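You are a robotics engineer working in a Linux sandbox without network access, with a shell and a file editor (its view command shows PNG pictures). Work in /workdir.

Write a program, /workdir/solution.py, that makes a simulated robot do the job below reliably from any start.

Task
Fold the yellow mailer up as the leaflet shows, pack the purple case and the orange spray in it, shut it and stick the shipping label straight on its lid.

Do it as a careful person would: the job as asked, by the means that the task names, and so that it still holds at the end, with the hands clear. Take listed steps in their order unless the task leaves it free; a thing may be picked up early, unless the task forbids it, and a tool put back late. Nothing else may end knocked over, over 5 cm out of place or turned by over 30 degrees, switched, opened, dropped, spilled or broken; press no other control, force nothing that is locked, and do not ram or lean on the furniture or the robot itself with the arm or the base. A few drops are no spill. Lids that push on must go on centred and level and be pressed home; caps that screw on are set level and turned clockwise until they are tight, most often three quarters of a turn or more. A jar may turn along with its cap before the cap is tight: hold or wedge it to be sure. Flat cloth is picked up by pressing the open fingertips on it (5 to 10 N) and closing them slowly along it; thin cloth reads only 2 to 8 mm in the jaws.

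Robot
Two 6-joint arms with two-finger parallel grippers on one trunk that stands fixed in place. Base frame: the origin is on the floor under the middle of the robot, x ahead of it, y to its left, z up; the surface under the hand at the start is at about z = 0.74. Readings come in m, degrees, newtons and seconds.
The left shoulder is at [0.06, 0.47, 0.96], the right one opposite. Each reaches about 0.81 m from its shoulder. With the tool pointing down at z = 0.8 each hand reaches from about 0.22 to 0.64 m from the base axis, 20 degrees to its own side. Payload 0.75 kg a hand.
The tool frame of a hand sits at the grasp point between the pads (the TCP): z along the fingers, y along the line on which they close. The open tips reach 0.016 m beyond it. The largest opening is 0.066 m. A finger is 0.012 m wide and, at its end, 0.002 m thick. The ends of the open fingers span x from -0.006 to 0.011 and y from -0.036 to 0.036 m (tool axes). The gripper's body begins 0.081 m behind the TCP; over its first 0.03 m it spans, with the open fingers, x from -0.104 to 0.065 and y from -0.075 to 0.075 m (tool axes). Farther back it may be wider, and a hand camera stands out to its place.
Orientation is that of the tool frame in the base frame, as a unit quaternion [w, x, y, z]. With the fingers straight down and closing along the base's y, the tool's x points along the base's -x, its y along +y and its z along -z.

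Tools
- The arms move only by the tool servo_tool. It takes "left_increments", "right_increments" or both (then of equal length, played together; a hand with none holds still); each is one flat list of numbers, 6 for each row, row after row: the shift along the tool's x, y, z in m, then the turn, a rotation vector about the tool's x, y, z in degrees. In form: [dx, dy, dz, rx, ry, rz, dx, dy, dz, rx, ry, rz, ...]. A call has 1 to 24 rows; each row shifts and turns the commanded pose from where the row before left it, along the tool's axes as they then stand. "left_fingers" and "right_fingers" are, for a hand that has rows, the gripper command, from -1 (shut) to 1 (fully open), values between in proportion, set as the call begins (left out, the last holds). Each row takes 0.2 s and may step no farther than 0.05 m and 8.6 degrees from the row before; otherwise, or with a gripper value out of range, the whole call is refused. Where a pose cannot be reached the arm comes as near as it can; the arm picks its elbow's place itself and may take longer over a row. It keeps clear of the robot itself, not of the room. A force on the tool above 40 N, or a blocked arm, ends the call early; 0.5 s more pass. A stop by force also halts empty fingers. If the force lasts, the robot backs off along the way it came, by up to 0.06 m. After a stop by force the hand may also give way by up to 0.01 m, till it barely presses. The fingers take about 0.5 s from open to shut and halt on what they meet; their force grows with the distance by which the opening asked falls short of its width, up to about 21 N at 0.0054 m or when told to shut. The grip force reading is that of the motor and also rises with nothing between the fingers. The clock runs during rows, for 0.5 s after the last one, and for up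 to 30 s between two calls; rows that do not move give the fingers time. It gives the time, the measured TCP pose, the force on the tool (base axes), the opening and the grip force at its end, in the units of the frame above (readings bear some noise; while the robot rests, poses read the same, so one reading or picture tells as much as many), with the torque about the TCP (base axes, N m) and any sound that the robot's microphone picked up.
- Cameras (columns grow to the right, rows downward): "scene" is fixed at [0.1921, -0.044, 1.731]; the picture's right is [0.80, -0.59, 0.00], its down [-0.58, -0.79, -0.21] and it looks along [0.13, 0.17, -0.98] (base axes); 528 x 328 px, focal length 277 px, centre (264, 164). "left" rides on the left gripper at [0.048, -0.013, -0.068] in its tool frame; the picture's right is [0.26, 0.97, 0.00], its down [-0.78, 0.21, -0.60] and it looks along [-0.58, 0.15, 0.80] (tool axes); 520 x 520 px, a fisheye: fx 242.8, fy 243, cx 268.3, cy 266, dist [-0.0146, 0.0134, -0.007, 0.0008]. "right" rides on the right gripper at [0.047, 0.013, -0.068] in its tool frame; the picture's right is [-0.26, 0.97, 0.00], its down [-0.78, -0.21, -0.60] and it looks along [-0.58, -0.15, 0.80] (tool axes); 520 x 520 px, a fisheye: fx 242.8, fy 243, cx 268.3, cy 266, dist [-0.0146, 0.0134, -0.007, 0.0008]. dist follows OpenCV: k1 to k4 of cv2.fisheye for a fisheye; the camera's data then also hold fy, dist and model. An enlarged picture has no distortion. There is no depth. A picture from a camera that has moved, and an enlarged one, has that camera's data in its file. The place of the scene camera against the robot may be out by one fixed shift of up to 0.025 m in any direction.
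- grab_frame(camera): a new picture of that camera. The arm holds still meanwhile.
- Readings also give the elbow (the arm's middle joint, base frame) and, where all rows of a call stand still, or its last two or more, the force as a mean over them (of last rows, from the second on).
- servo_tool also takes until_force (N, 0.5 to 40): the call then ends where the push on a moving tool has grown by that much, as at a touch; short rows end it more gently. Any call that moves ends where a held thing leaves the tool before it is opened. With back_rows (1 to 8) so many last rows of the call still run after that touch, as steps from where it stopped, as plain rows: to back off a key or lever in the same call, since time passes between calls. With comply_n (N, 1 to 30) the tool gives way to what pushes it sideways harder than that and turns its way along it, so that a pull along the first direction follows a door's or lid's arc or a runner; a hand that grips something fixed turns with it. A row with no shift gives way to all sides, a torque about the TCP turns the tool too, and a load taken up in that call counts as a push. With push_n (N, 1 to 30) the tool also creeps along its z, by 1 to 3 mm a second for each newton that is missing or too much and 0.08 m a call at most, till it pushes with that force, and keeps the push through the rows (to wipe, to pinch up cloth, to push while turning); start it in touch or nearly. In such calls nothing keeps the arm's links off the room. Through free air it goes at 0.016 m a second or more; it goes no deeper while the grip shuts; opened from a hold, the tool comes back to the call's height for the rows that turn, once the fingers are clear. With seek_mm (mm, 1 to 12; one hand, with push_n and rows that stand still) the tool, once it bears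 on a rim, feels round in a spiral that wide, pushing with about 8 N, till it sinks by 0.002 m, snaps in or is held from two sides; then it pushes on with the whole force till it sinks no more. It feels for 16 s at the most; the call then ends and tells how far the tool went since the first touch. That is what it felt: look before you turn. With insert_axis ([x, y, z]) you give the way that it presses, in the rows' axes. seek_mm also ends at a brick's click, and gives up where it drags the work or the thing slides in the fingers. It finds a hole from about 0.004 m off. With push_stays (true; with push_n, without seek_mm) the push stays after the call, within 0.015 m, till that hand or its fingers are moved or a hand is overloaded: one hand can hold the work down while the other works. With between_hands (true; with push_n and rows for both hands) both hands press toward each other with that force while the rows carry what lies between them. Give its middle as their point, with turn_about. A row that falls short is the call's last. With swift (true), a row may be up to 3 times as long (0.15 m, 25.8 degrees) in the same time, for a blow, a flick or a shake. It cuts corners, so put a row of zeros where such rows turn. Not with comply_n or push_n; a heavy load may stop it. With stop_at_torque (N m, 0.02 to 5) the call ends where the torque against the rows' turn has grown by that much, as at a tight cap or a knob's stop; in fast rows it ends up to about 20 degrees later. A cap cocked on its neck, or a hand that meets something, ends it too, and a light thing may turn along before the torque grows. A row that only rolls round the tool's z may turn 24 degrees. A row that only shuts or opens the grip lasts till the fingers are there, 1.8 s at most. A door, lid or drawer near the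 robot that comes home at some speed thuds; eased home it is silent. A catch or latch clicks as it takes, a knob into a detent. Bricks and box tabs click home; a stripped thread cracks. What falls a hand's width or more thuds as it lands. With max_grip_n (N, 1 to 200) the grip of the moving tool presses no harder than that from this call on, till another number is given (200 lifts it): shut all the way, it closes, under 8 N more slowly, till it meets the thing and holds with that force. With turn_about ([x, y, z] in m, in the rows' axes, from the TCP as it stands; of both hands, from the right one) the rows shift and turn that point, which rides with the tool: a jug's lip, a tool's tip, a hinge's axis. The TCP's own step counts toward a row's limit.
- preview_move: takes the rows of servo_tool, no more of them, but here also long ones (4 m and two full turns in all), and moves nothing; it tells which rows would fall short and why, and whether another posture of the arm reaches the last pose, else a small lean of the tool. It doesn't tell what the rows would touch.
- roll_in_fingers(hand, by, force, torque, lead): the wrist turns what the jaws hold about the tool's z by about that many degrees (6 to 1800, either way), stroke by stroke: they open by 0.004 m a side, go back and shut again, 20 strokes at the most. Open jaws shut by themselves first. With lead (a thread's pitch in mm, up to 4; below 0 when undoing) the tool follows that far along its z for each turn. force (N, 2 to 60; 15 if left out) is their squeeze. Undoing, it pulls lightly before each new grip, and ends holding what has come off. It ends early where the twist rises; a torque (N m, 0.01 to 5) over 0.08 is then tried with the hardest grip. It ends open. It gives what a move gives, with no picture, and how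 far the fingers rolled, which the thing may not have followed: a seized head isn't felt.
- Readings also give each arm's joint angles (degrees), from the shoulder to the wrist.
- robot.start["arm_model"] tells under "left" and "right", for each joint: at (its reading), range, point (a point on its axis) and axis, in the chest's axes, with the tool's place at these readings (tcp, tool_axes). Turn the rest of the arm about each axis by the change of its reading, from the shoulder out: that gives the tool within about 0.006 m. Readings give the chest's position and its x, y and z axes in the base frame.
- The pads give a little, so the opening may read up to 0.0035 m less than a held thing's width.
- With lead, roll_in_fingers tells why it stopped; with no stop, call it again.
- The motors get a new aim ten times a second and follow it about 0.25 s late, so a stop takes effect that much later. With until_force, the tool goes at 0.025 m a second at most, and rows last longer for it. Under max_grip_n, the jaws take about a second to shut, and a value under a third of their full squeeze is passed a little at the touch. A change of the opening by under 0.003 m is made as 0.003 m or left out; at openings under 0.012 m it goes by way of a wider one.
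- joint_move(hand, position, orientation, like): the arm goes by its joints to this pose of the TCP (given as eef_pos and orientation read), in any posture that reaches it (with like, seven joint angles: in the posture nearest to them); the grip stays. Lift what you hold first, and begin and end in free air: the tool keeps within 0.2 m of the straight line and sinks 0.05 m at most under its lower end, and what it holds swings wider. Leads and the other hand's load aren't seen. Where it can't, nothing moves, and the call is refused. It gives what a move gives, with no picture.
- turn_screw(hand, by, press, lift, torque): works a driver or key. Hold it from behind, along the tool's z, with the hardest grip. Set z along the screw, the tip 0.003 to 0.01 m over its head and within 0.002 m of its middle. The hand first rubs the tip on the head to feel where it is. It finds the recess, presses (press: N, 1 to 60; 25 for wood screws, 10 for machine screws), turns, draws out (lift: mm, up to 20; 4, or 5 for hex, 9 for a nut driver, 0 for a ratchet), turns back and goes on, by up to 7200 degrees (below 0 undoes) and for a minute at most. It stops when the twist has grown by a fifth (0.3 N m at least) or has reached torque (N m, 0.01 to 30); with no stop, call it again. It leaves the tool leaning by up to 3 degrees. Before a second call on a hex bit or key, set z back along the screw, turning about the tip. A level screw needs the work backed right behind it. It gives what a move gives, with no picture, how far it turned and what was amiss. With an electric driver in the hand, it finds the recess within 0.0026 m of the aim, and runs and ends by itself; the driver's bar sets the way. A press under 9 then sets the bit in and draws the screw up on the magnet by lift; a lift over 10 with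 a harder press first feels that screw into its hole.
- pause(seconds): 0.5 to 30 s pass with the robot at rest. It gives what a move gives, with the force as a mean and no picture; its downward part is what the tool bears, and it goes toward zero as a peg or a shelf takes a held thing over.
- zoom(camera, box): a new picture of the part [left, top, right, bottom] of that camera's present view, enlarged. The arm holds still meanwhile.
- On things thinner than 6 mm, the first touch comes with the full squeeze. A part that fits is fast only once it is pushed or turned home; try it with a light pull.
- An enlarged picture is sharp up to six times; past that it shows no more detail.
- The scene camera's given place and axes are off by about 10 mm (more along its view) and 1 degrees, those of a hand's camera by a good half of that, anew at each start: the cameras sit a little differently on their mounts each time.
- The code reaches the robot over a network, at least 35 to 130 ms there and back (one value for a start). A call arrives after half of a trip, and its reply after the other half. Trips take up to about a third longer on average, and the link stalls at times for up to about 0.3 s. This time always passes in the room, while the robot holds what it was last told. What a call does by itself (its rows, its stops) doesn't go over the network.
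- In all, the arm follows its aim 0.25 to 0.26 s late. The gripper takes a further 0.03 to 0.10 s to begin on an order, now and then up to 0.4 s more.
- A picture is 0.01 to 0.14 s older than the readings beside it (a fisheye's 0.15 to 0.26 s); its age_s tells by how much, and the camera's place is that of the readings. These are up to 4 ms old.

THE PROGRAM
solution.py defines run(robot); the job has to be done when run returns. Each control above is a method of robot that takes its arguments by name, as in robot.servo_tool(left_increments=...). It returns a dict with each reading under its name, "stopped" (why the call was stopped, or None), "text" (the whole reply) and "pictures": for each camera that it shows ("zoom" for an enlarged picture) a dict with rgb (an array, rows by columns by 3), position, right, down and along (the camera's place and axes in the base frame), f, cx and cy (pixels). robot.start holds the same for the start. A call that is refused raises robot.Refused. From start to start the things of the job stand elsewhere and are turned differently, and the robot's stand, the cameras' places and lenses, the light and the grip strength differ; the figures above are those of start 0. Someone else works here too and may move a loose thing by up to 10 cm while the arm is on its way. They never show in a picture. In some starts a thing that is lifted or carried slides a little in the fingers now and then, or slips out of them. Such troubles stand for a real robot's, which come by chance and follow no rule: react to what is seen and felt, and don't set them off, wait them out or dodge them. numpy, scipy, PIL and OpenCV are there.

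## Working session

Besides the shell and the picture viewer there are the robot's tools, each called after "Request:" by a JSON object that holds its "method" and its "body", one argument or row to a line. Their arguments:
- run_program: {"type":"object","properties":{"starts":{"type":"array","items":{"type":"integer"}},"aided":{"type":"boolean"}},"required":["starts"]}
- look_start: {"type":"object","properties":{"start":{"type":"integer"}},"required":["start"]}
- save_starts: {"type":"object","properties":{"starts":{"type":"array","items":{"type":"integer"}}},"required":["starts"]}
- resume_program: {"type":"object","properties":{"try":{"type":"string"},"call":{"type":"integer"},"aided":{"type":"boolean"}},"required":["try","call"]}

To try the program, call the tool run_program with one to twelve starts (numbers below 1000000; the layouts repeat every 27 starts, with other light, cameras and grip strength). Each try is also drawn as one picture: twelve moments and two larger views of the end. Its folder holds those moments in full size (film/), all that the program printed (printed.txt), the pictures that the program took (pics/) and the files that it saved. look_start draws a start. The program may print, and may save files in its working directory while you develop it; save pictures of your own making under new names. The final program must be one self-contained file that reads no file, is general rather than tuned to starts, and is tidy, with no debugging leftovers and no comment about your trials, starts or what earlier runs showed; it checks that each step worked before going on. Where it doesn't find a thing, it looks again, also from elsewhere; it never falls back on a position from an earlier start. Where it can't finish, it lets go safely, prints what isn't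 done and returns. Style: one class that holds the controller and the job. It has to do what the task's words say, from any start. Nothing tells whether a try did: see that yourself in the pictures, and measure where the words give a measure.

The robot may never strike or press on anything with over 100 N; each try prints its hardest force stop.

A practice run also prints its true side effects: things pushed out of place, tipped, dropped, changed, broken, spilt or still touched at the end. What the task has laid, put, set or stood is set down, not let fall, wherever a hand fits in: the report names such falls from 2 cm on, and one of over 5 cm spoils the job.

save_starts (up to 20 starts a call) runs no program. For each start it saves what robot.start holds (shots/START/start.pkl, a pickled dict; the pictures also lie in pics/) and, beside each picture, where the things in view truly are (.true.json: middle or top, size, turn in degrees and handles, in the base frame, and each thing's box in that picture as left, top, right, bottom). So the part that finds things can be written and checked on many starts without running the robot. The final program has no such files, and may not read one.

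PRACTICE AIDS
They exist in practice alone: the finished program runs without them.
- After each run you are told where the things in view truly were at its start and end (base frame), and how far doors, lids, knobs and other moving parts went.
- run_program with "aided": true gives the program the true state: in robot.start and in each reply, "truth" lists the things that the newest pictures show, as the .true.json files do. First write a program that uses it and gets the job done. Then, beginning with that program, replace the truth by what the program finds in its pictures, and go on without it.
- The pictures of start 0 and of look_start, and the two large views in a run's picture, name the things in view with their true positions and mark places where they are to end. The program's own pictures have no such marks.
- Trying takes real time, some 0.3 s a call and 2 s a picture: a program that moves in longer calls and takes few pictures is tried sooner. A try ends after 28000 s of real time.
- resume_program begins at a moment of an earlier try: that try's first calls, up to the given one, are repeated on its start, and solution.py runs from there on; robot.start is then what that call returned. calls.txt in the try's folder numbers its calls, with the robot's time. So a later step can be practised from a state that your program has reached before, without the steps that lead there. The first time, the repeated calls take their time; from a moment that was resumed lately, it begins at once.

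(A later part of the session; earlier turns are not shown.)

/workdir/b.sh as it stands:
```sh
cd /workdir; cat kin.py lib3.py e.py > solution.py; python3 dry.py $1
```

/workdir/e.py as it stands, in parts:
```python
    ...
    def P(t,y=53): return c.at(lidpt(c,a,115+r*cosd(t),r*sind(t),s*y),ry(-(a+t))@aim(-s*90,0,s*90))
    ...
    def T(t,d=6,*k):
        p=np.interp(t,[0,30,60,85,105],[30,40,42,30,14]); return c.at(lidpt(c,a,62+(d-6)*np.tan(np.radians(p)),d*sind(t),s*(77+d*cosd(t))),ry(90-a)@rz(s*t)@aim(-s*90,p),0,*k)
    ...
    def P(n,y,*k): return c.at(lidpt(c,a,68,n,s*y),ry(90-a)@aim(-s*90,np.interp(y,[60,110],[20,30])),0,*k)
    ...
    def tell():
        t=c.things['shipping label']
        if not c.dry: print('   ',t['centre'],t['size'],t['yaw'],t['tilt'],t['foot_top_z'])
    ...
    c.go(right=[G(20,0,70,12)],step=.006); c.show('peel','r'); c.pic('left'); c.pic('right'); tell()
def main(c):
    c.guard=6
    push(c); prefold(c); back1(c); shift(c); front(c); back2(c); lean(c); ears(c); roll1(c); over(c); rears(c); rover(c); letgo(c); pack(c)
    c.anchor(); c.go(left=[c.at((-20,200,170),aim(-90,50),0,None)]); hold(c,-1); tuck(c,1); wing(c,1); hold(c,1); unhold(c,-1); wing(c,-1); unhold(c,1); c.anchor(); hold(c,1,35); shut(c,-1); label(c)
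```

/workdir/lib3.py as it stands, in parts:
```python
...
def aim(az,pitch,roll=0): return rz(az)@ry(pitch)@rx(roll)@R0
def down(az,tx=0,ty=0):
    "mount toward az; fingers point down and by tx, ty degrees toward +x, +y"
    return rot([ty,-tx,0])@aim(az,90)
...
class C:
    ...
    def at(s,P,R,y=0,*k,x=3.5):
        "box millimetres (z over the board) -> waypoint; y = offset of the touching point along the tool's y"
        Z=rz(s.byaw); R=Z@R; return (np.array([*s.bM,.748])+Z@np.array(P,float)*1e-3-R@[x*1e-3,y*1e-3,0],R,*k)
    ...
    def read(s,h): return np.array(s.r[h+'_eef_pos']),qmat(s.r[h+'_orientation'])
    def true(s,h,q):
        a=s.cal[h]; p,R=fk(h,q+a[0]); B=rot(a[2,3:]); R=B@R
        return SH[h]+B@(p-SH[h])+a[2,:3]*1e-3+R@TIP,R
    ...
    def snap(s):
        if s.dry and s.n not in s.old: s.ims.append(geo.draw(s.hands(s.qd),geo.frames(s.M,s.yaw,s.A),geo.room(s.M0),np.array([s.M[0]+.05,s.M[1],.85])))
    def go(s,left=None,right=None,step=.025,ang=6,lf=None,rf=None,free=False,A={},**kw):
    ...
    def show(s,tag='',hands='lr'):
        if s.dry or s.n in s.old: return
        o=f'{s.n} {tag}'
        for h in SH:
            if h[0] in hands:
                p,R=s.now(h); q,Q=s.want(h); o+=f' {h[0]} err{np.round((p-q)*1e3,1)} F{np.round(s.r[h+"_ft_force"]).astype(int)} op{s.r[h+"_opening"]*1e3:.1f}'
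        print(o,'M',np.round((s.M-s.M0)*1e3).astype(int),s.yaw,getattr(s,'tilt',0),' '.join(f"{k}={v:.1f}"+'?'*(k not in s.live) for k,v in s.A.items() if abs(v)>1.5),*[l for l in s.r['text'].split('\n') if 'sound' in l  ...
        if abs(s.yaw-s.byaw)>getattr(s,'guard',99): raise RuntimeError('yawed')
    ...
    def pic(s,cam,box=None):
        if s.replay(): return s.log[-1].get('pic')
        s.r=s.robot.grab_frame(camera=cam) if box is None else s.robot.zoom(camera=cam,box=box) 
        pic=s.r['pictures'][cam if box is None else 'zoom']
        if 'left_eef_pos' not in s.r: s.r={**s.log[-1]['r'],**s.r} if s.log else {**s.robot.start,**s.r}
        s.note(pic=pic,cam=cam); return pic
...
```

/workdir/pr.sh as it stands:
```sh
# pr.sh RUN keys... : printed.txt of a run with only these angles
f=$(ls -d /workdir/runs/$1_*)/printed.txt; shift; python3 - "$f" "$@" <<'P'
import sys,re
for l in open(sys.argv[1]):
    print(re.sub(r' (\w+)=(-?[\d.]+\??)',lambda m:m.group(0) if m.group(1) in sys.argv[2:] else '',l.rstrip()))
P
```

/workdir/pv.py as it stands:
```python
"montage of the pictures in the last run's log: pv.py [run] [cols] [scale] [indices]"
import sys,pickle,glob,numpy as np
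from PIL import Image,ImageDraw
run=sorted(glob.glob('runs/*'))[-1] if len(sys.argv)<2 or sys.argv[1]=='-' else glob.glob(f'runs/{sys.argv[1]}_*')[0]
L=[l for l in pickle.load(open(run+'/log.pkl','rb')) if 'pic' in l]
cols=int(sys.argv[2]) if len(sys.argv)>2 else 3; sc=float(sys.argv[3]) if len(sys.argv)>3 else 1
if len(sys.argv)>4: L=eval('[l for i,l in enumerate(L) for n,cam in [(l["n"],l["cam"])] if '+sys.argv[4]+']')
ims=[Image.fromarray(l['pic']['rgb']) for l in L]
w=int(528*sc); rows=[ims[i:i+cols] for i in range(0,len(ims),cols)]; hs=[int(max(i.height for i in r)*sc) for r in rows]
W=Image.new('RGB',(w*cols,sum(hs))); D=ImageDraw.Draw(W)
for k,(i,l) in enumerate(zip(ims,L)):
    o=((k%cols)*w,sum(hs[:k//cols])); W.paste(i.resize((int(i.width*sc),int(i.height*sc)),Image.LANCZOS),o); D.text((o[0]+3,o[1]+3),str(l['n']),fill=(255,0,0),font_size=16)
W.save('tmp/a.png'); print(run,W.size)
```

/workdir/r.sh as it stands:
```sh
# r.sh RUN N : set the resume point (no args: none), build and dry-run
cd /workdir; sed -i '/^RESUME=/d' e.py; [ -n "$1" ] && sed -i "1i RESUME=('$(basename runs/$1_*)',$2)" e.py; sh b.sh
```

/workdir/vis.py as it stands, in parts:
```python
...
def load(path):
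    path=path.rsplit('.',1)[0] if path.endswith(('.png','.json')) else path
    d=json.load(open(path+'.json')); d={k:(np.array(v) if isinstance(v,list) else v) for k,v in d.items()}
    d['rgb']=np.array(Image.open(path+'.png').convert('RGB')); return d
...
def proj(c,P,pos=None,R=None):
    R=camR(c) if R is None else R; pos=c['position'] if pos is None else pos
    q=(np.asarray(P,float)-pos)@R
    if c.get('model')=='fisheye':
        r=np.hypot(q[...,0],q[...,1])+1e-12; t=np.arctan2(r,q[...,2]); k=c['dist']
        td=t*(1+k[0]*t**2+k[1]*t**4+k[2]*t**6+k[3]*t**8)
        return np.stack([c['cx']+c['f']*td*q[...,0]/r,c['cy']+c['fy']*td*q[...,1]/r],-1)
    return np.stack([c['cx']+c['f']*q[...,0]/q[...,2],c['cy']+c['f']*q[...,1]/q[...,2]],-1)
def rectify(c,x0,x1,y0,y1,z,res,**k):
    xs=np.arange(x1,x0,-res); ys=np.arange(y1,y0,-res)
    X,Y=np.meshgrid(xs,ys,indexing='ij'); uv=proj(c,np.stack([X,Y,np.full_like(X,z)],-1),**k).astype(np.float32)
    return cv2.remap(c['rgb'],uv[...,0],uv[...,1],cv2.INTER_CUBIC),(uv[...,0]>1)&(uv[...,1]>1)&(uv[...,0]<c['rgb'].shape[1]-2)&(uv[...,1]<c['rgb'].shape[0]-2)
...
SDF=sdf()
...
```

View /workdir/tmp/a.png

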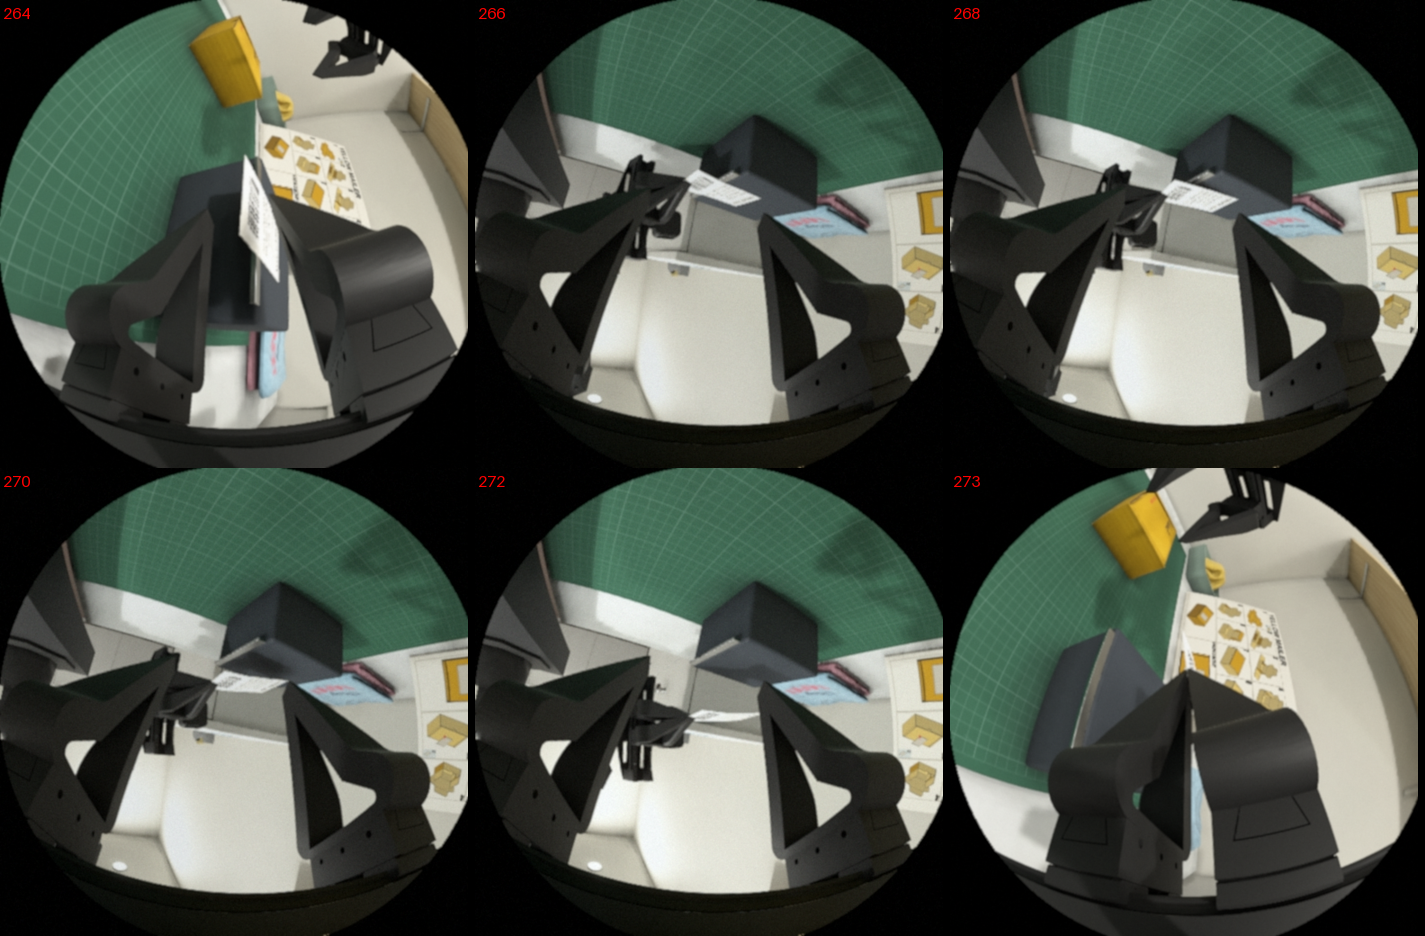

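```bash
cd /workdir && python3 - <<'P'
s=open('e.py').read()
j=s.index("def main(c):")
s=s[:j]+'''    at=c.at; Q=aim(-90,60); P=lambda z,d=0,p=20:at(np.array([-30,-28,66+z])-R(p)[:,2]*d,R(p))
    c.go(left=[at((10,110,170),Q)],lf=30,free=True)
    c.go(right=[P(75),P(30)],free=True); c.show('over','r'); tell(); c.pic('scene',[235,125,315,205]); c.pic('left')
    c.go(right=[P(7)],step=.004,free=True); c.show('on','r'); tell(); c.pic('left')
    c.go(left=[at((15,10,110),Q),at((15,-12,76),Q,x=8)],free=True); c.go(left=[at((15,-12,58),Q,x=8)],step=.004); c.show('tack'); tell(); c.snap()
    c.go(right=stay,rf=10); tell(); c.pic('left'); c.go(right=[P(9,40)],step=.004); c.show('out'); tell(); c.pic('left')
    c.go(left=[at((15,-12,80),Q,x=8),at((10,110,170),Q)],right=[P(30,100)]); tell(); c.pic('scene',[235,125,315,205])
    for x,y in((-20,-5),(20,-5),(20,-20),(-20,-20),(-20,-35),(20,-35)):
        Q=down(-90,0,-10); c.go(left=[at((x,y,76),Q)],lf=20); c.go(left=[at((x,y,58),Q),at((x,y,58),Q)],step=.006); c.show('press','l'); c.go(left=[at((x,y,76),Q)]); tell()
    c.go(left=[at((-10,110,120),aim(-90,50))]); tell(); c.pic('scene',[235,125,315,205]); c.pic('left'); print(c.r.get('truth',[None])[0])
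'''+s[j:]
open('e.py','w').write(s)
P
sh r.sh 068 273 | grep -v touch
```

```text
274 J {'l': [-23, 7, 111, -37, 52, 84]} | 
275 J {'r': [58, 39, 103, 167, 35, -79]} | 
278 J {'r': [58, 42, 103, 168, 37, -80]} | r.f/Rt=1 r.f/F=4 r.f/Ro=4 r.f/Ri=3
280 J {'l': [-38, 29, 99, -40, 38, 76]} | 
281 J {'l': [-38, 31, 99, -42, 36, 79]} | l.f/lid=-1 l.f/spray=-2
282 J {'r': [58, 42, 103, 168, 37, -80]} | r.f/F=-1 r.f/lid=2 r.f/tuck=4 r.f/Rfe=2 r.f/Rw=4 r.f/Ro=-1 r.f/Rt=-1 r.f/Ri=-1
284 J {'r': [57, 36, 113, 168, 41, -81]} | 
286 J {'l': [-23, 7, 111, -37, 52, 84], 'r': [55, 23, 126, 166, 42, -80]} | 
288 J {'l': [-47, 29, 93, -11, 50, 46]} | 
289 J {'l': [-47, 31, 94, -11, 48, 46]} | l.f/lid=-1 l.f/spray=-2
290 J {'l': [-47, 29, 93, -11, 50, 46]} | 
291 J {'l': [-43, 33, 85, -11, 54, 49]} | 
292 J {'l': [-43, 35, 85, -11, 52, 49]} | l.f/lid=-1 l.f/spray=-2
293 J {'l': [-43, 33, 85, -11, 54, 49]} | 
294 J {'l': [-45, 35, 81, -11, 56, 47]} | 
295 J {'l': [-45, 37, 82, -11, 53, 48]} | l.f/lid=-1 l.f/spray=-2
296 J {'l': [-45, 35, 81, -11, 56, 47]} | 
297 J {'l': [-48, 31, 89, -10, 52, 44]} | 
298 J {'l': [-48, 33, 90, -11, 49, 45]} | l.f/lid=-1 l.f/spray=-2
299 J {'l': [-48, 31, 89, -10, 52, 44]} | 
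300 J {'l': [-49, 33, 86, -10, 53, 43]} | 
301 J {'l': [-49, 35, 87, -10, 51, 43]} | l.f/lid=-1 l.f/spray=-2
302 J {'l': [-49, 33, 86, -10, 53, 43]} | 
303 J {'l': [-46, 37, 78, -10, 57, 46]} | 
304 J {'l': [-46, 39, 78, -11, 55, 46]} | l.f/lid=-1 l.f/spray=-2
305 J {'l': [-46, 37, 78, -10, 57, 46]} | 
306 J {'l': [-20, 11, 123, -60, 44, 110]} | 
{'name': 'shipping label', 'centre': [0.431, -0.239, 0.885], 'size': [0.05, 0.08, 0.0], 'yaw': -90.0, 'tilt': 16, 'foot_top_z': [0.873, 0.896]}
```

Request:
{"method": "resume_program", "body": {
  "try": "068_start0",
  "call": 273,
  "aided": true
}}

```text
start 0: the program ran to its end; ended at 719 s after 35 calls; force stops 0; side effects: none; picture: runs/069_start0/film.png
truly, at the start (base frame, m): yellow mailer middle [0.3, 0.076, 0.749], turned -90.0 degrees; purple case middle [0.306, 0.376, 0.759], turned -174.0 degrees; yellow mailer inside top [0.304, 0.076, 0.751], turned -90.0 degrees; orange spray middle [0.539, 0.348, 0.765], turned -96.0 degrees; shipping label middle [0.41, -0.236, 0.823], turned -90.0 degrees; yellow mailer right back ear middle [0.389, -0.035, 0.749], turned to 0.0 degrees (shut 90.0, open 0.0); yellow mailer right outer wall middle [0.3, -0.044, 0.749], turned to 0.0 degrees (shut 90.0, open 0.0); yellow mailer right wall top middle [0.3, -0.079, 0.749], turned to -0.0 degrees (shut 90.0, open 0.0); yellow mailer right inner wall middle [0.3, -0.113, 0.749], turned to -0.0 degrees (shut 90.0, open 0.0); yellow mailer back wall middle [0.391, 0.076, 0.749], turned to -0.0 degrees (shut 90.0, open 0.0); packing board middle [0.392, 0.076, 0.744], turned -90.0 degrees; yellow mailer right lid wing middle [0.48, -0.024, 0.749], turned to 0.0 degrees (shut 90.0, open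 0.0); yellow mailer right front ear middle [0.211, -0.035, 0.749], turned to -0.0 degrees (shut 90.0, open 0.0); yellow mailer lid middle [0.479, 0.076, 0.749], turned to 0.0 degrees (shut 90.0, open 0.0); yellow mailer front wall middle [0.21, 0.076, 0.749], turned to 0.0 degrees (shut 90.0, open 0.0); label feeder middle [0.453, -0.236, 0.785], turned -90.0 degrees
truly, at the end (base frame, m): yellow mailer middle [0.386, 0.102, 0.749], turned -89.0 degrees; shipping label middle [0.389, 0.079, 0.812], turned -87.0 degrees; yellow mailer left wall top middle [0.384, 0.188, 0.812], turned to 94.1 degrees (shut 90.0, open 0.0); yellow mailer left lid wing middle [0.385, 0.177, 0.787], turned to 96.3 degrees (shut 90.0, open 0.0); yellow mailer left outer wall middle [0.384, 0.191, 0.781], turned to 89.6 degrees (shut 90.0, open 0.0); yellow mailer left inner wall middle [0.384, 0.184, 0.781], turned to 85.2 degrees (shut 90.0, open 0.0); yellow mailer right wall top middle [0.388, 0.017, 0.813], turned to 82.5 degrees (shut 90.0, open 0.0); yellow mailer right outer wall middle [0.388, 0.014, 0.781], turned to 89.6 degrees (shut 90.0, open 0.0); yellow mailer lid middle [0.387, 0.102, 0.81], turned to 91.5 degrees (shut 90.0, open 0.0); yellow mailer right lid wing middle [0.389, 0.027, 0.787], turned to 94.9 degrees (shut 90.0, open 0.0); yellow mailer right inner wall middle [0.388, 0.021, 0.782], turned to 96.8 degrees (shut 90.0, open 0.0); yellow mailer tuck flap middle [0.33, 0.101, 0.78], turned to 88.1 degrees (shut 90.0, open 0.0); yellow mailer front wall middle [0.327, 0.101, 0.781], turned to 89.6 degrees (shut 90.0, open 0.0); yellow mailer back wall middle [0.445, 0.104, 0.781], turned to 90.8 degrees (shut 90.0, open 0.0); packing board middle [0.393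, 0.076, 0.744], turned -90.0 degrees; label feeder middle [0.454, -0.236, 0.785], turned -90.0 degrees
truly, parts that move: yellow mailer right back ear turns from 90 (shut) to 0 (open) degrees: 0 at the start, 0 to 0 on the way, 0 at the end; yellow mailer right outer wall turns from 90 (shut) to 0 (open) degrees: 0 at the start, 0 to 90.2 on the way, 89.6 at the end; yellow mailer right wall top turns from 90 (shut) to 0 (open) degrees: -0 at the start, -0 to 82.5 on the way, 82.5 at the end; yellow mailer right inner wall turns from 90 (shut) to 0 (open) degrees: -0 at the start, -0 to 98.4 on the way, 96.8 at the end; yellow mailer back wall turns from 90 (shut) to 0 (open) degrees: -0 at the start, -0 to 90.8 on the way, 90.8 at the end; yellow mailer right lid wing turns from 90 (shut) to 0 (open) degrees: 0 at the start, 0 to 94.9 on the way, 94.9 at the end; yellow mailer right front ear turns from 90 (shut) to 0 (open) degrees: -0 at the start, -0 to 89.5 on the way, 89.5 at the end; yellow mailer lid turns from 90 (shut) to 0 (open) degrees: 0 at the start, 0 to 91.5 on the way, 91.5 at the end
op0.3 M [86 26] 1.0 0 Lw=96.3 Lbe=89.5? Rbe=89.5? Rw=94.9 lid=91.5 B=90.8 Ro=89.6 Rt=80.8 Lo=89.6 Lt=94.2 Li=85.2 F=89.6 Rfe=89.5? tuck=88.1 Lfe=89.5? Ri=98.4
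    [0.389, 0.081, 0.82] [0.05, 0.08, 0.0] -88.0 19 [0.811, 0.828]
    [0.389, 0.081, 0.82] [0.05, 0.08, 0.0] -88.0 25 [0.811, 0.829]
284 out l err[ 2.2 -3.   8.6] F[ 1  2 12] op29.7 r err[-2.3  0.8 -1.9] F[ 7 10 -8] op10.2 M [86 26] 1.0 0 Lw=96.3 Lbe=89.5? Rbe=89.5? Rw=94.9 lid=91.5 B=90.8 Ro=89.6 Rt=82.5 Lo=89.6 Lt=94.2 Li=85.2 F=89.6 Rfe=89.5? tuck=88.1 Lfe=89.5? Ri=96.8
    [0.389, 0.079, 0.814] [0.05, 0.08, 0.0] -88.0 6 [0.811, 0.817]
    [0.389, 0.079, 0.813] [0.05, 0.08, 0.0] -88.0 4 [0.81, 0.816]
289 press l err[ 1.7 -1.8  7.1] F[ 0  0 12] op19.5 M [86 26] 1.0 0 Lw=96.3 Lbe=89.5? Rbe=89.5? Rw=94.9 lid=91.5 B=90.8 Ro=89.6 Rt=82.5 Lo=89.6 Lt=94.2 Li=85.2 F=89.6 Rfe=89.5? tuck=88.1 Lfe=89.5? Ri=96.8
    [0.389, 0.079, 0.812] [0.05, 0.08, 0.0] -87.0 2 [0.81, 0.814]
292 press l err[ 2.1 -1.   8.9] F[ 0 -2 10] op19.5 M [86 26] 1.0 0 Lw=96.3 Lbe=89.5? Rbe=89.5? Rw=94.9 lid=91.5 B=90.8 Ro=89.6 Rt=82.5 Lo=89.6 Lt=94.2 Li=85.2 F=89.6 Rfe=89.5? tuck=88.1 Lfe=89.5? Ri=96.8
    [0.389, 0.079, 0.812] [0.05, 0.08, 0.0] -87.0 2 [0.81, 0.814]
295 press l err[ 1.3 -1.7  8.9] F[-2  2 10] op19.5 M [86 26] 1.0 0 Lw=96.3 Lbe=89.5? Rbe=89.5? Rw=94.9 lid=91.5 B=90.8 Ro=89.6 Rt=82.5 Lo=89.6 Lt=94.1 Li=85.2 F=89.6 Rfe=89.5? tuck=88.1 Lfe=89.5? Ri=96.8
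    [0.389, 0.079, 0.812] [0.05, 0.08, 0.0] -87.0 2 [0.81, 0.814]
298 press l err[ 1.7 -2.1  7. ] F[ 2 -4 15] op19.5 M [86 26] 1.0 0 Lw=96.3 Lbe=89.5? Rbe=89.5? Rw=94.9 lid=91.5 B=90.8 Ro=89.6 Rt=82.5 Lo=89.6 Lt=94.1 Li=85.2 F=89.6 Rfe=89.5? tuck=88.1 Lfe=89.5? Ri=96.8
    [0.389, 0.079, 0.812] [0.05, 0.08, 0.0] -87.0 2 [0.81, 0.814]
301 press l err[ 1.3 -2.3  7.5] F[ 2 -1 12] op19.5 M [86 26] 1.0 0 Lw=96.3 Lbe=89.5? Rbe=89.5? Rw=94.9 lid=91.5 B=90.8 Ro=89.6 Rt=82.5 Lo=89.6 Lt=94.1 Li=85.2 F=89.6 Rfe=89.5? tuck=88.1 Lfe=89.5? Ri=96.8
    [0.389, 0.079, 0.812] [0.05, 0.08, 0.0] -87.0 2 [0.81, 0.814]
304 press l err[ 2.9 -3.2  9. ] F[ 1 -2 11] op19.5 M [86 26] 1.0 0 Lw=96.3 Lbe=89.5? Rbe=89.5? Rw=94.9 lid=91.5 B=90.8 Ro=89.6 Rt=82.5 Lo=89.6 Lt=94.1 Li=85.2 F=89.6 Rfe=89.5? tuck=88.1 Lfe=89.5? Ri=96.8
    [0.389, 0.079, 0.812] [0.05, 0.08, 0.0] -87.0 2 [0.81, 0.814]
    [0.389, 0.079, 0.812] [0.05, 0.08, 0.0] -87.0 2 [0.81, 0.814]
{'name': 'yellow mailer', 'centre': [0.386, 0.102, 0.749], 'size': [0.176, 0.118, 0.003], 'yaw': -89.0, 'tilt': 0, 'foot_top_z': [0.748, 0.751]}
```

```bash
cd /workdir && sh pr.sh 069 lid | cut -c1-150; python3 pv.py - 4 .75 "n>273"
```

```text
    [0.411, -0.235, 0.823] [0.05, 0.08, 0.0] -90.0 0 [0.82, 0.827]
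    [0.415, -0.236, 0.831] [0.05, 0.08, 0.0] -90.0 12 [0.823, 0.84]
    [0.421, -0.238, 0.85] [0.05, 0.08, 0.0] -90.0 16 [0.838, 0.862]
    [0.431, -0.239, 0.885] [0.05, 0.08, 0.0] -90.0 16 [0.873, 0.896]
275 over r err[ 1.2 -3.3  3.8] F[ -5 -10   7] op0.3 M [86 26] 1.0 0 lid=91.5
    [0.39, 0.074, 0.839] [0.05, 0.08, 0.0] -88.0 23 [0.822, 0.855]
278 on r err[-0.6  0.2 -1. ] F[-5 -8  7] op0.3 M [86 26] 1.0 0 lid=91.5
    [0.389, 0.08, 0.819] [0.05, 0.08, 0.0] -88.0 18 [0.811, 0.828]
281 tack l err[ 2.1 -2.7  8.8] F[ 1  0 10] op29.7 r err[ 0.   1.  -0.6] F[-4 -6  6] op0.3 M [86 26] 1.0 0 lid=91.5
    [0.389, 0.081, 0.82] [0.05, 0.08, 0.0] -88.0 19 [0.811, 0.828]
    [0.389, 0.081, 0.82] [0.05, 0.08, 0.0] -88.0 25 [0.811, 0.829]
284 out l err[ 2.2 -3.   8.6] F[ 1  2 12] op29.7 r err[-2.3  0.8 -1.9] F[ 7 10 -8] op10.2 M [86 26] 1.0 0 lid=91.5
    [0.389, 0.079, 0.814] [0.05, 0.08, 0.0] -88.0 6 [0.811, 0.817]
    [0.389, 0.079, 0.813] [0.05, 0.08, 0.0] -88.0 4 [0.81, 0.816]
289 press l err[ 1.7 -1.8  7.1] F[ 0  0 12] op19.5 M [86 26] 1.0 0 lid=91.5
    [0.389, 0.079, 0.812] [0.05, 0.08, 0.0] -87.0 2 [0.81, 0.814]
292 press l err[ 2.1 -1.   8.9] F[ 0 -2 10] op19.5 M [86 26] 1.0 0 lid=91.5
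    [0.389, 0.079, 0.812] [0.05, 0.08, 0.0] -87.0 2 [0.81, 0.814]
295 press l err[ 1.3 -1.7  8.9] F[-2  2 10] op19.5 M [86 26] 1.0 0 lid=91.5
    [0.389, 0.079, 0.812] [0.05, 0.08, 0.0] -87.0 2 [0.81, 0.814]
298 press l err[ 1.7 -2.1  7. ] F[ 2 -4 15] op19.5 M [86 26] 1.0 0 lid=91.5
    [0.389, 0.079, 0.812] [0.05, 0.08, 0.0] -87.0 2 [0.81, 0.814]
301 press l err[ 1.3 -2.3  7.5] F[ 2 -1 12] op19.5 M [86 26] 1.0 0 lid=91.5
    [0.389, 0.079, 0.812] [0.05, 0.08, 0.0] -87.0 2 [0.81, 0.814]
304 press l err[ 2.9 -3.2  9. ] F[ 1 -2 11] op19.5 M [86 26] 1.0 0 lid=91.5
    [0.389, 0.079, 0.812] [0.05, 0.08, 0.0] -87.0 2 [0.81, 0.814]
    [0.389, 0.079, 0.812] [0.05, 0.08, 0.0] -87.0 2 [0.81, 0.814]
{'name': 'yellow mailer', 'centre': [0.386, 0.102, 0.749], 'size': [0.176, 0.118, 0.003], 'yaw': -89.0, 'tilt': 0, 'foot_top_z': [0.748, 0.751]}
runs/069_start0 (1584, 780)
```

View /workdir/tmp/a.png

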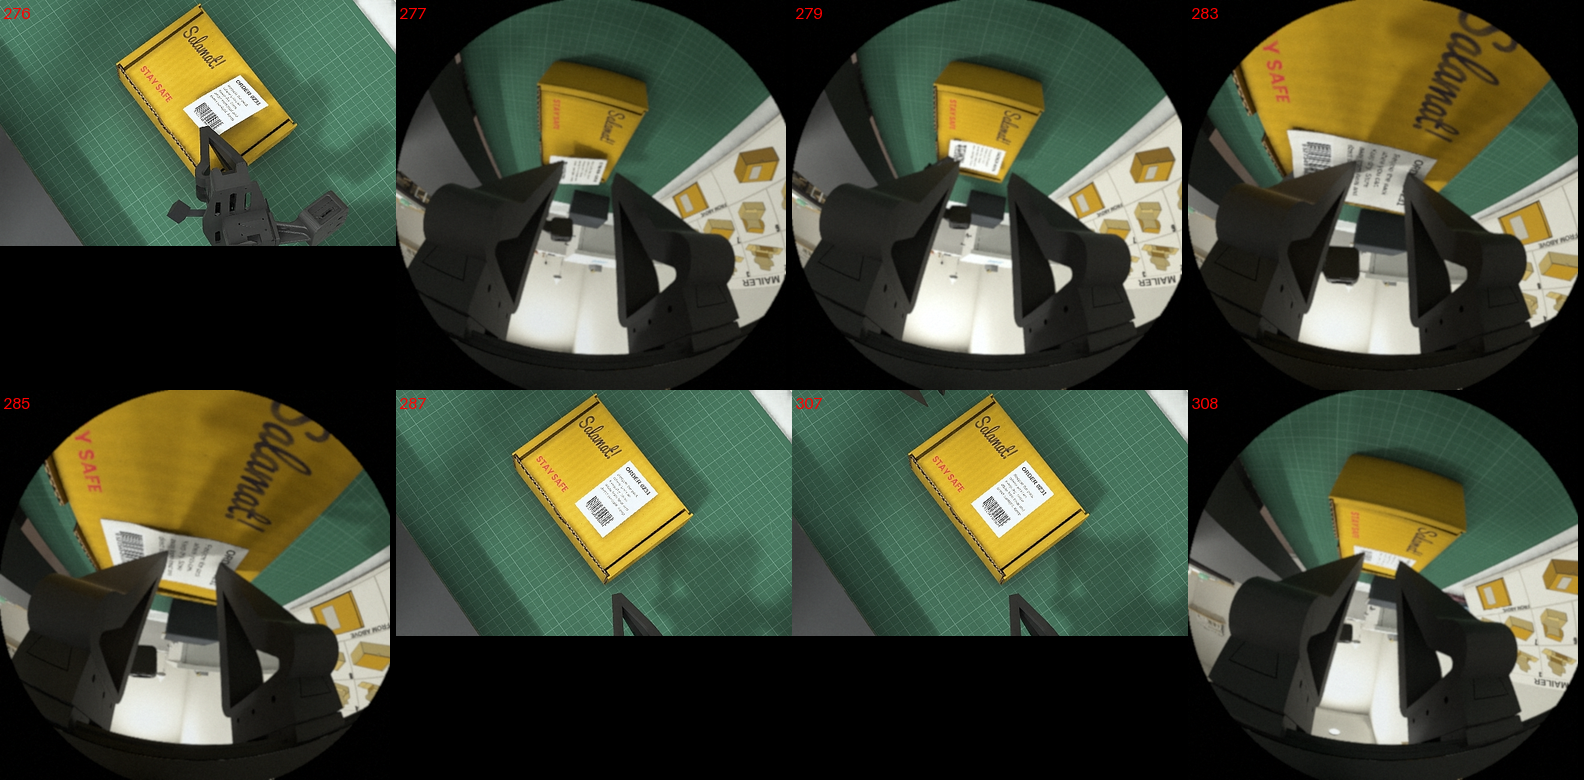

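```bash
cd /workdir
cp e.py e_proto.py; cat tmp/cal3.py; echo ------; cat tmp/cal.py | head -30; python3 -c "
import pickle,numpy as np
np.set_printoptions(precision=2,suppress=True,linewidth=200)
print(pickle.load(open('cal0.pkl','rb')))
st=pickle.load(open('shots/0/start.pkl','rb')); print(st.keys()); print({k:{a:b for a,b in v.items() if a!='rgb'} for k,v in st['pictures'].items()})"; ls -la --time-style=full-iso runs | awk '{print $7,$9}' | cut -c1-8,19- | tail -22 | tr '\n' ' '
```

```text
import sys; sys.path.insert(0,'.')
from vis import *; from kin import *
import pickle
np.set_printoptions(precision=2,suppress=True,linewidth=200)
D=pickle.load(open(sys.argv[1]+'/cal.pkl','rb')); out={}
for h in SH:
    d=[x for x in D if x['h']==h]
    sig=np.array([[2]*6,[6,6,6,.6,.6,.6],[4,4,4,.7,.7,.7]])
    def res(v,raw=False):
        a=v.reshape(3,6); o=[]
        for x in d:
            p,R=fk(h,x['q']+a[0]); p=SH[h]+rot(a[2,3:])@(p-SH[h])+a[2,:3]*1e-3; R=rot(a[2,3:])@R
            cp=p+R@(x['Q'].T@(x['cp']-x['P'])+a[1,:3]*1e-3); cR=R@rot(a[1,3:])@x['Q'].T@x['cR']
            o.append(np.r_[(cp-x['p'])*1e3/.4,rvec(cR@x['R'].T)/.1])
        return np.array(o) if raw else np.r_[np.ravel(o),v/sig.ravel()]
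    r=least_squares(res,np.zeros(18)); out[h]=r.x.reshape(3,6); print(out[h],res(r.x,True).std(0))
pickle.dump(out,open(sys.argv[2],'wb'))
------
import sys; sys.path.insert(0,'.')
from vis import *; from kin import *
import pickle
np.set_printoptions(precision=1,suppress=True,linewidth=200)
d=sys.argv[1]; log=pickle.load(open(d+'/log.pkl','rb')); out=[]
M=np.array([t for t in log[0]['r']['truth'] if t['name']=='yellow mailer'][0]['centre'])
import glob
files=sorted(glob.glob(d+'/pics/*.png'))[3:]
for l in log:
    if 'pic' not in l: continue
    h=l['pic']; c=load(files.pop(0)); p,R,f,n,m=fitflat(c,M)
    P=np.array(l['r'][h+'_eef_pos']);Q=qmat(l['r'][h+'_orientation'])
    dR=R@camR(c).T; tip=p+dR@(P+Q[:,2]*.016-c['position'])
    q=ik(h,P,Q,joints(l['r'],h))
    print(l['n'],h[0],'%.2f %d %.2f'%(f,n,m),'dcam',(p-c['position'])*1e3,'rot',rvec(dR),'tip',(tip-P-Q[:,2]*.016)*1e3,'q',q)
    out.append(dict(h=h,q=q,qc=l['qc'][h],P=P,Q=Q,p=p,R=R,cp=c['position'],cR=camR(c),f=f,n=n))
pickle.dump(out,open(d+'/cal.pkl','wb'))
{'left': array([[-0.93, -1.17, -0.08,  3.09,  0.77, -0.25],
       [ 5.43,  4.25, -8.58, -0.16,  0.15, -0.1 ],
       [ 2.51, -2.64,  0.66,  0.42,  1.05, -0.11]]), 'right': array([[ 0.24, -0.21, -0.14, -0.75, -1.86, -1.49],
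       [ 5.9 ,  1.53, -8.05,  0.05, -0.68, -0.1 ],
       [-4.87,  0.77, -0.97, -0.34,  0.09,  0.03]])}
dict_keys(['stopped', 'text', 'clock', 'left_eef_pos', 'left_orientation', 'left_ft_force', 'left_wrist_torque', 'left_opening', 'left_grip_force', 'left_joint angles', 'left_elbow', 'right_eef_pos', 'right_orientation', 'right_ft_force', 'right_wrist_torque', 'right_opening', 'right_grip_force', 'right_joint angles', 'right_elbow', 'chest position', 'chest axes', 'pictures', 'arm_model'])
{'scene': {'position': array([ 0.19, -0.04,  1.73]), 'right': array([ 0.8 , -0.59,  0.  ]), 'down': array([-0.58, -0.79, -0.21]), 'along': array([ 0.13,  0.17, -0.98]), 'f': 277.2, 'cx': 264.0, 'cy': 164.0, 'age_s': 0.08}, 'right': {'position': array([ 0.3 , -0.03,  1.03]), 'right': array([ 0.26,  0.97, -0.01]), 'down': array([ 0.78, -0.2 ,  0.59]), 'along': array([ 0.57, -0.16, -0.8 ]), 'f': 242.8, 'cx': 268.3, 'cy': 266.0, 'fy': 243.0, 'dist': array([-0.01,  0.01, -0.01,  0.  ]), 'model': 'fisheye', 'age_s': 0.193}, 'left': {'position': array([0.35, 0.33, 1.13]), 'right': array([-0.26,  0.97,  0.01]), 'down': array([0.78, 0.2 , 0.59]), 'along': array([ 0.57,  0.16, -0.81]), 'f': 242.8, 'cx': 268.3, 'cy': 266.0, 'fy': 243.0, 'dist': array([-0.01,  0.01, -0.01,  0.  ]), 'model': 'fisheye', 'age_s': 0.212}}
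01:44:00 048_start0 01:51:48 049_start0 01:56:51 050_start0 01:59:32 051_start0 02:01:08 052_start0 02:05:15 053_start0 02:09:04 054_start0 02:14:19 055_start0 02:20:46 056_start0 02:24:00 057_start0 02:28:19 058_start0 02:30:16 059_start0 02:31:57 060_start0 02:34:16 061_start0 02:37:13 062_start0 02:41:24 063_start0 02:43:34 064_start0 02:44:55 065_start0 02:45:27 066_start0 02:46:53 067_start0 02:47:49 068_start0 02:49:46 069_start0 
```

```bash
cd /workdir && python3 - <<'P'
import pickle,json,glob,numpy as np,cv2,collections
from vis import *
np.set_printoptions(precision=5,suppress=True,linewidth=200)
names=collections.Counter(); rows=[]; ims=[]
for s in range(27):
    st=pickle.load(open(f'shots/{s}/start.pkl','rb')); T={t['name']:t for f in glob.glob(f'shots/{s}/pics/*.true.json') for t in json.load(open(f))['things']}
    names.update(n for n in T if 'yellow mailer ' not in n)
    M=np.array(T['yellow mailer']['centre']); g=lambda n:(np.round((np.array(T[n]['centre'])-M)[:2]*1e3).astype(int).tolist(),int(T[n]['yaw'])) if n in T else None
    print(s,np.round(M*1e3).astype(int).tolist(),'case',g('purple case'),'spray',g('orange spray'),'L',np.round(np.array(st['left_eef_pos'])*1e3).astype(int).tolist(),'R',np.round(np.array(st['right_eef_pos'])*1e3).astype(int).tolist())
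    if s in(1,5,9,13,18,22): ims.append(np.hstack([cv2.resize(st['pictures']['scene']['rgb'][20:300,130:430],(260,260)),cv2.resize(st['pictures']['left']['rgb'],(260,260),interpolation=cv2.INTER_AREA)]))
print(names); print({k:v for k,v in st['pictures']['left'].items() if k!='rgb'},st['left_orientation'],st['left_eef_pos'])
cv2.imwrite('tmp/a.png',np.vstack([np.hstack(ims[:3]),np.hstack(ims[3:])])[...,::-1])
P
```

```text
0 [300, 76, 749] case ([6, 300], -174) spray ([239, 272], -96) L [395, 346, 1058] R [351, -44, 958]
1 [300, 76, 749] case ([45, 293], 180) spray ([231, 345], 62) L [393, 391, 1018] R [290, -10, 1034]
2 [300, 76, 749] case ([7, 296], -17) spray ([241, 375], -10) L [439, 365, 1043] R [352, -29, 957]
3 [300, 126, 749] case ([112, 340], -26) spray ([246, 384], -14) L [349, 456, 1037] R [289, 26, 996]
4 [300, 76, 749] case ([111, 311], 146) spray ([227, 314], -176) L [374, 329, 1057] R [288, -30, 1007]
5 [300, 126, 749] case ([114, 379], 116) spray ([239, 272], -96) L [350, 425, 1009] R [353, -8, 956]
6 [300, 126, 749] case ([186, 376], 137) spray ([239, 273], -96) L [401, 435, 982] R [290, 7, 1006]
7 [300, 76, 749] case ([60, 293], 19) spray ([239, 272], -96) L [441, 369, 1003] R [286, -44, 1021]
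8 [300, 176, 749] case ([31, 329], 106) spray ([237, 295], 31) L [334, 383, 982] R [287, 33, 957]
9 [300, 76, 749] case ([51, 294], 83) spray ([239, 272], -96) L [326, 262, 1087] R [353, -7, 957]
10 [350, 126, 749] case ([66, 303], 64) spray ([222, 359], 80) L [363, 420, 1060] R [354, 5, 956]
11 [300, 126, 749] case ([16, 269], -76) spray ([239, 272], -96) L [435, 397, 1060] R [354, -5, 957]
12 [300, 76, 749] case ([26, 317], 115) spray ([239, 273], -96) L [354, 388, 1011] R [350, -47, 958]
13 [250, 76, 749] case ([195, 380], -8) spray ([239, 272], -96) L [434, 380, 1003] R [353, 14, 956]
14 [300, 76, 749] case ([74, 332], 171) spray ([239, 273], -96) L [434, 361, 1053] R [354, 2, 957]
15 [300, 76, 749] case ([95, 357], -93) spray ([239, 373], 26) L [396, 362, 991] R [353, 9, 956]
16 [300, 76, 749] case ([108, 362], -70) spray ([237, 297], 25) L [388, 405, 1036] R [350, -52, 958]
17 [300, 126, 749] case ([86, 321], -78) spray ([239, 273], -96) L [342, 466, 983] R [287, 36, 957]
18 [300, 76, 749] case ([167, 373], 133) spray ([239, 272], -96) L [357, 350, 998] R [290, -2, 1039]
19 [300, 76, 749] case ([63, 296], -87) spray ([239, 272], -96) L [403, 390, 1031] R [354, 4, 981]
20 [300, 76, 749] case ([103, 374], -135) spray ([239, 273], -96) L [424, 339, 1011] R [286, -46, 1024]
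21 [250, 176, 749] case ([91, 326], -169) spray ([239, 273], -96) L [322, 479, 1026] R [287, 38, 958]
22 [297, 87, 749] case ([147, 198], 88) spray ([222, 349], 104) L [330, 257, 1058] R [286, -52, 1018]
23 [249, 81, 749] case ([189, 376], 78) spray ([240, 272], -96) L [440, 375, 1071] R [351, -39, 957]
24 [250, 126, 749] case ([109, 363], 33) spray ([239, 272], -96) L [310, 474, 995] R [396, -470, 1036]
25 [350, 126, 749] case ([16, 267], -88) spray ([239, 272], -96) L [354, 397, 1059] R [354, -9, 997]
26 [300, 76, 749] case ([75, 300], -166) spray ([239, 272], -96) L [331, 256, 1073] R [353, 2, 957]
Counter({'yellow mailer': 27, 'purple case': 27, 'orange spray': 27, 'shipping label': 27, 'packing board': 23, 'label feeder': 11, 'blue mask filter': 1, 'yellow t-shirt': 1})
{'position': array([0.2844, 0.2428, 1.1403]), 'right': array([-0.2555,  0.9668,  0.0094]), 'down': array([0.7806, 0.2005, 0.592 ]), 'along': array([ 0.5704,  0.1587, -0.8059]), 'f': 242.8, 'cx': 268.3, 'cy': 266.0, 'fy': 243.0, 'dist': array([-0.0146,  0.0134, -0.007 ,  0.0008]), 'model': 'fisheye', 'age_s': 0.17} [-0.003, 0.0, 1.0, 0.003] [0.3312, 0.256, 1.0729]
```

View /workdir/tmp/a.png

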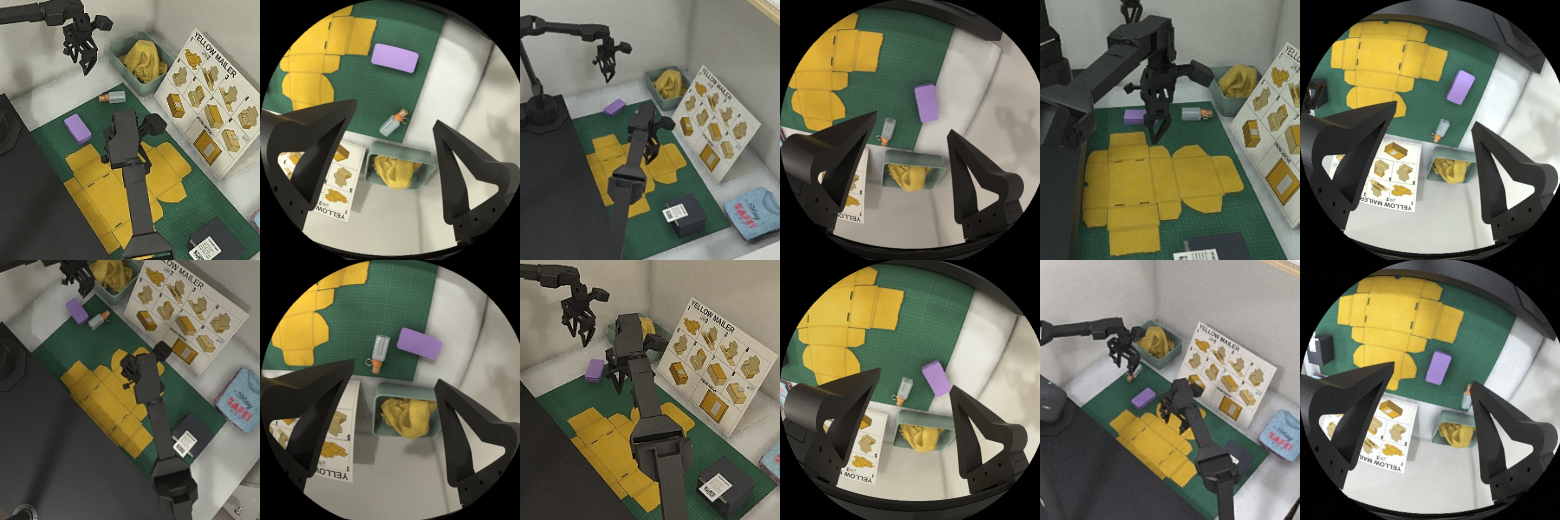

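```bash
cd /workdir && python3 - <<'P'
import pickle,json,glob,numpy as np,cv2
from vis import *
np.set_printoptions(precision=2,suppress=True,linewidth=200)
C=[]
for s in range(27):
    st=pickle.load(open(f'shots/{s}/start.pkl','rb')); c=st['pictures']['scene']; T={t['name']:t for f in glob.glob(f'shots/{s}/pics/*.true.json') for t in json.load(open(f))['things']}; M=np.array(T['yellow mailer']['centre'])
    B=np.array([[x,y,0] for x in(-.133,.317) for y in(-.39,.39)])+M; uv=proj(c,B)
    o=''
    for cam in('scene','left'):
        k=st['pictures'][cam]; G=np.array([[x,y,0] for x in np.arange(-.12,.3,.005) for y in np.arange(-.24,.38,.005)]); sd=SDF(G); u=proj(k,G+M).round().astype(int); ok=(u>0).all(1)&(u<k['rgb'].shape[1::-1]).all(1)
        hsv=cv2.cvtColor(k['rgb'],cv2.COLOR_RGB2HSV_FULL)[u[ok,1],u[ok,0]].astype(float)*[360/255,1,1]; sd=sd[ok]
        Y=hsv[(sd<-.03)&(hsv[:,1]>120)&(hsv[:,0]<80)&(hsv[:,2]>40)]; Gn=hsv[(sd>.03)&(hsv[:,1]>50)&(hsv[:,0]>90)&(hsv[:,0]<200)&(hsv[:,2]>25)]
        o+=f' Y{np.median(Y,0).astype(int)} G{np.median(Gn,0).astype(int)}' if len(Y) else ' -'
    print(s,c['position'],int(c['f']),'board in view',((uv>0).all(1)&(uv<[528,328]).all(1)).sum(),o)
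P
```

```text
0 [ 0.19 -0.04  1.73] 277 board in view 4  Y[ 45 185 196] G[149 101  77] Y[ 46 184 199] G[146  98  78]
1 [-0.05 -0.44  1.88] 450 board in view 3  Y[ 45 190 188] G[144  99  78] Y[ 45 185 244] G[142  91  99]
2 [-0.   -0.58  1.84] 450 board in view 3  Y[ 45 187 190] G[149  97  80] Y[ 45 186 200] G[148  93  89]
3 [-0.33 -0.51  2.21] 450 board in view 4  Y[ 43 191 142] G[149 102  60] Y[ 45 185 228] G[145  92 100]
4 [-0.36 -1.36  2.22] 450 board in view 4  Y[ 40 202 150] G[131  90  60] Y[ 42 196 228] G[132  83  91]
5 [-0.05 -0.95  1.99] 450 board in view 4  Y[ 45 186 161] G[152 100  71] Y[ 42 190 204] G[144  87  88]
6 [-0.09 -0.65  1.66] 450 board in view 3  Y[ 46 183 176] G[153 104  88] Y[ 48 175 214] G[158 105 106]
7 [-0.14 -0.64  1.69] 450 board in view 3  Y[ 48 172 250] G[158 102 115] Y[ 48 176 217] G[155 105  99]
8 [-0.33 -0.65  2.07] 450 board in view 4  Y[ 43 182 167] G[156  97  75] Y[ 45 180 201] G[155  98 100]
9 [ 0.3  -0.63  1.33] 390 board in view 2  Y[ 48 184 157] G[152 109  69] Y[ 46 178 234] G[155 100 105]
10 [-0.12 -0.94  1.95] 450 board in view 4  Y[ 42 193 158] G[142  91  71] Y[ 42 188 207] G[145  88  95]
11 [ 0.3  -0.6   1.31] 409 board in view 2  Y[ 45 182 208] G[153  94  92] Y[ 45 182 209] G[149  92  94]
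12 [-0.08 -0.45  1.87] 450 board in view 3  Y[ 43 187 216] G[146  93  92] Y[ 42 188 235] G[142  84  92]
13 [ 0.14 -0.09  1.74] 286 board in view 4  Y[ 43 193 162] G[145  98  64] Y[ 43 188 235] G[144  91  91]
14 [-0.29 -0.61  2.18] 450 board in view 4  Y[ 43 189 169] G[148  97  70] Y[ 45 186 197] G[148  96  85]
15 [-0.3  -0.54  1.67] 450 board in view 3  Y[ 42 192 206] G[141  89  78] Y[ 45 187 203] G[142  92  81]
16 [0.24 0.11 1.75] 331 board in view 4  Y[ 42 190 232] G[124  80  92] Y[ 46 168 227] G[135  85  99]
17 [-0.11 -0.29  1.43] 448 board in view 3  Y[ 39 199 211] G[127  77  80] Y[ 43 188 191] G[136  86  81]
18 [-0.19 -0.6   1.68] 450 board in view 3  Y[ 42 197 166] G[135  91  68] Y[ 46 173 221] G[138  88 103]
19 [-0.17 -0.46  1.8 ] 450 board in view 3  Y[ 45 188 167] G[149 101  65] Y[ 45 188 209] G[144  94  85]
20 [-0.44 -0.63  2.08] 450 board in view 4  Y[ 48 180 169] G[159 109  68] Y[ 43 185 190] G[148  96  76]
21 [ 0.19 -0.03  1.72] 272 board in view 4  Y[ 43 190 148] G[151  98  73] Y[ 42 195 168] G[142  89  80]
22 [-0.36 -0.61  2.13] 450 board in view 4  Y[ 43 180 195] G[156  96  80] Y[ 48 165 239] G[158  98 106]
23 [ 0.19 -0.43  1.53] 319 board in view 3  Y[ 46 186 159] G[146 104  84] Y[ 48 170 232] G[142  94 107]
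24 [-0.24 -0.55  1.42] 450 board in view 3  Y[ 43 188 219] G[146  90 101] Y[ 45 183 231] G[146  92 116]
25 [-0.02 -0.78  2.15] 450 board in view 4  Y[ 45 186 150] G[155 103  72] Y[ 40 195 178] G[138  86  89]
26 [-0.23 -1.62  1.94] 450 board in view 4  Y[ 40 194 188] G[135  81  76] Y[ 45 178 243] G[139  89 103]
```

```bash
cd /workdir && python3 - <<'P'
import pickle,json,glob,numpy as np,cv2
from vis import *
ims=[]
for s in(0,1,2,3,4,8,10,15,16,22):
    st=pickle.load(open(f'shots/{s}/start.pkl','rb')); T={t['name']:t for f in glob.glob(f'shots/{s}/pics/*.true.json') for t in json.load(open(f))['things']}; x,y,_=T['orange spray']['centre']
    ims.append(cv2.resize(rectify(st['pictures']['left'],x-.09,x+.09,y-.09,y+.09,.765,.001)[0][:180,:180],(260,260),interpolation=cv2.INTER_CUBIC))
L=[l for l in pickle.load(open('runs/055_start0/log.pkl','rb')) if 'pic' in l and l['n']>169]
print([(l['n'],l['cam']) for l in L])
p=L[3]['pic']['rgb']; ims+= [cv2.resize(p[90:350,130:390],(260,260)),cv2.resize(L[5]['pic']['rgb'][90:350,130:390],(260,260))]
cv2.imwrite('tmp/a.png',np.vstack([np.hstack(ims[:6]),np.hstack(ims[6:])])[...,::-1])
P
```

```text
[(174, 'left'), (178, 'left'), (183, 'left'), (186, 'left'), (191, 'left'), (196, 'left')]
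```

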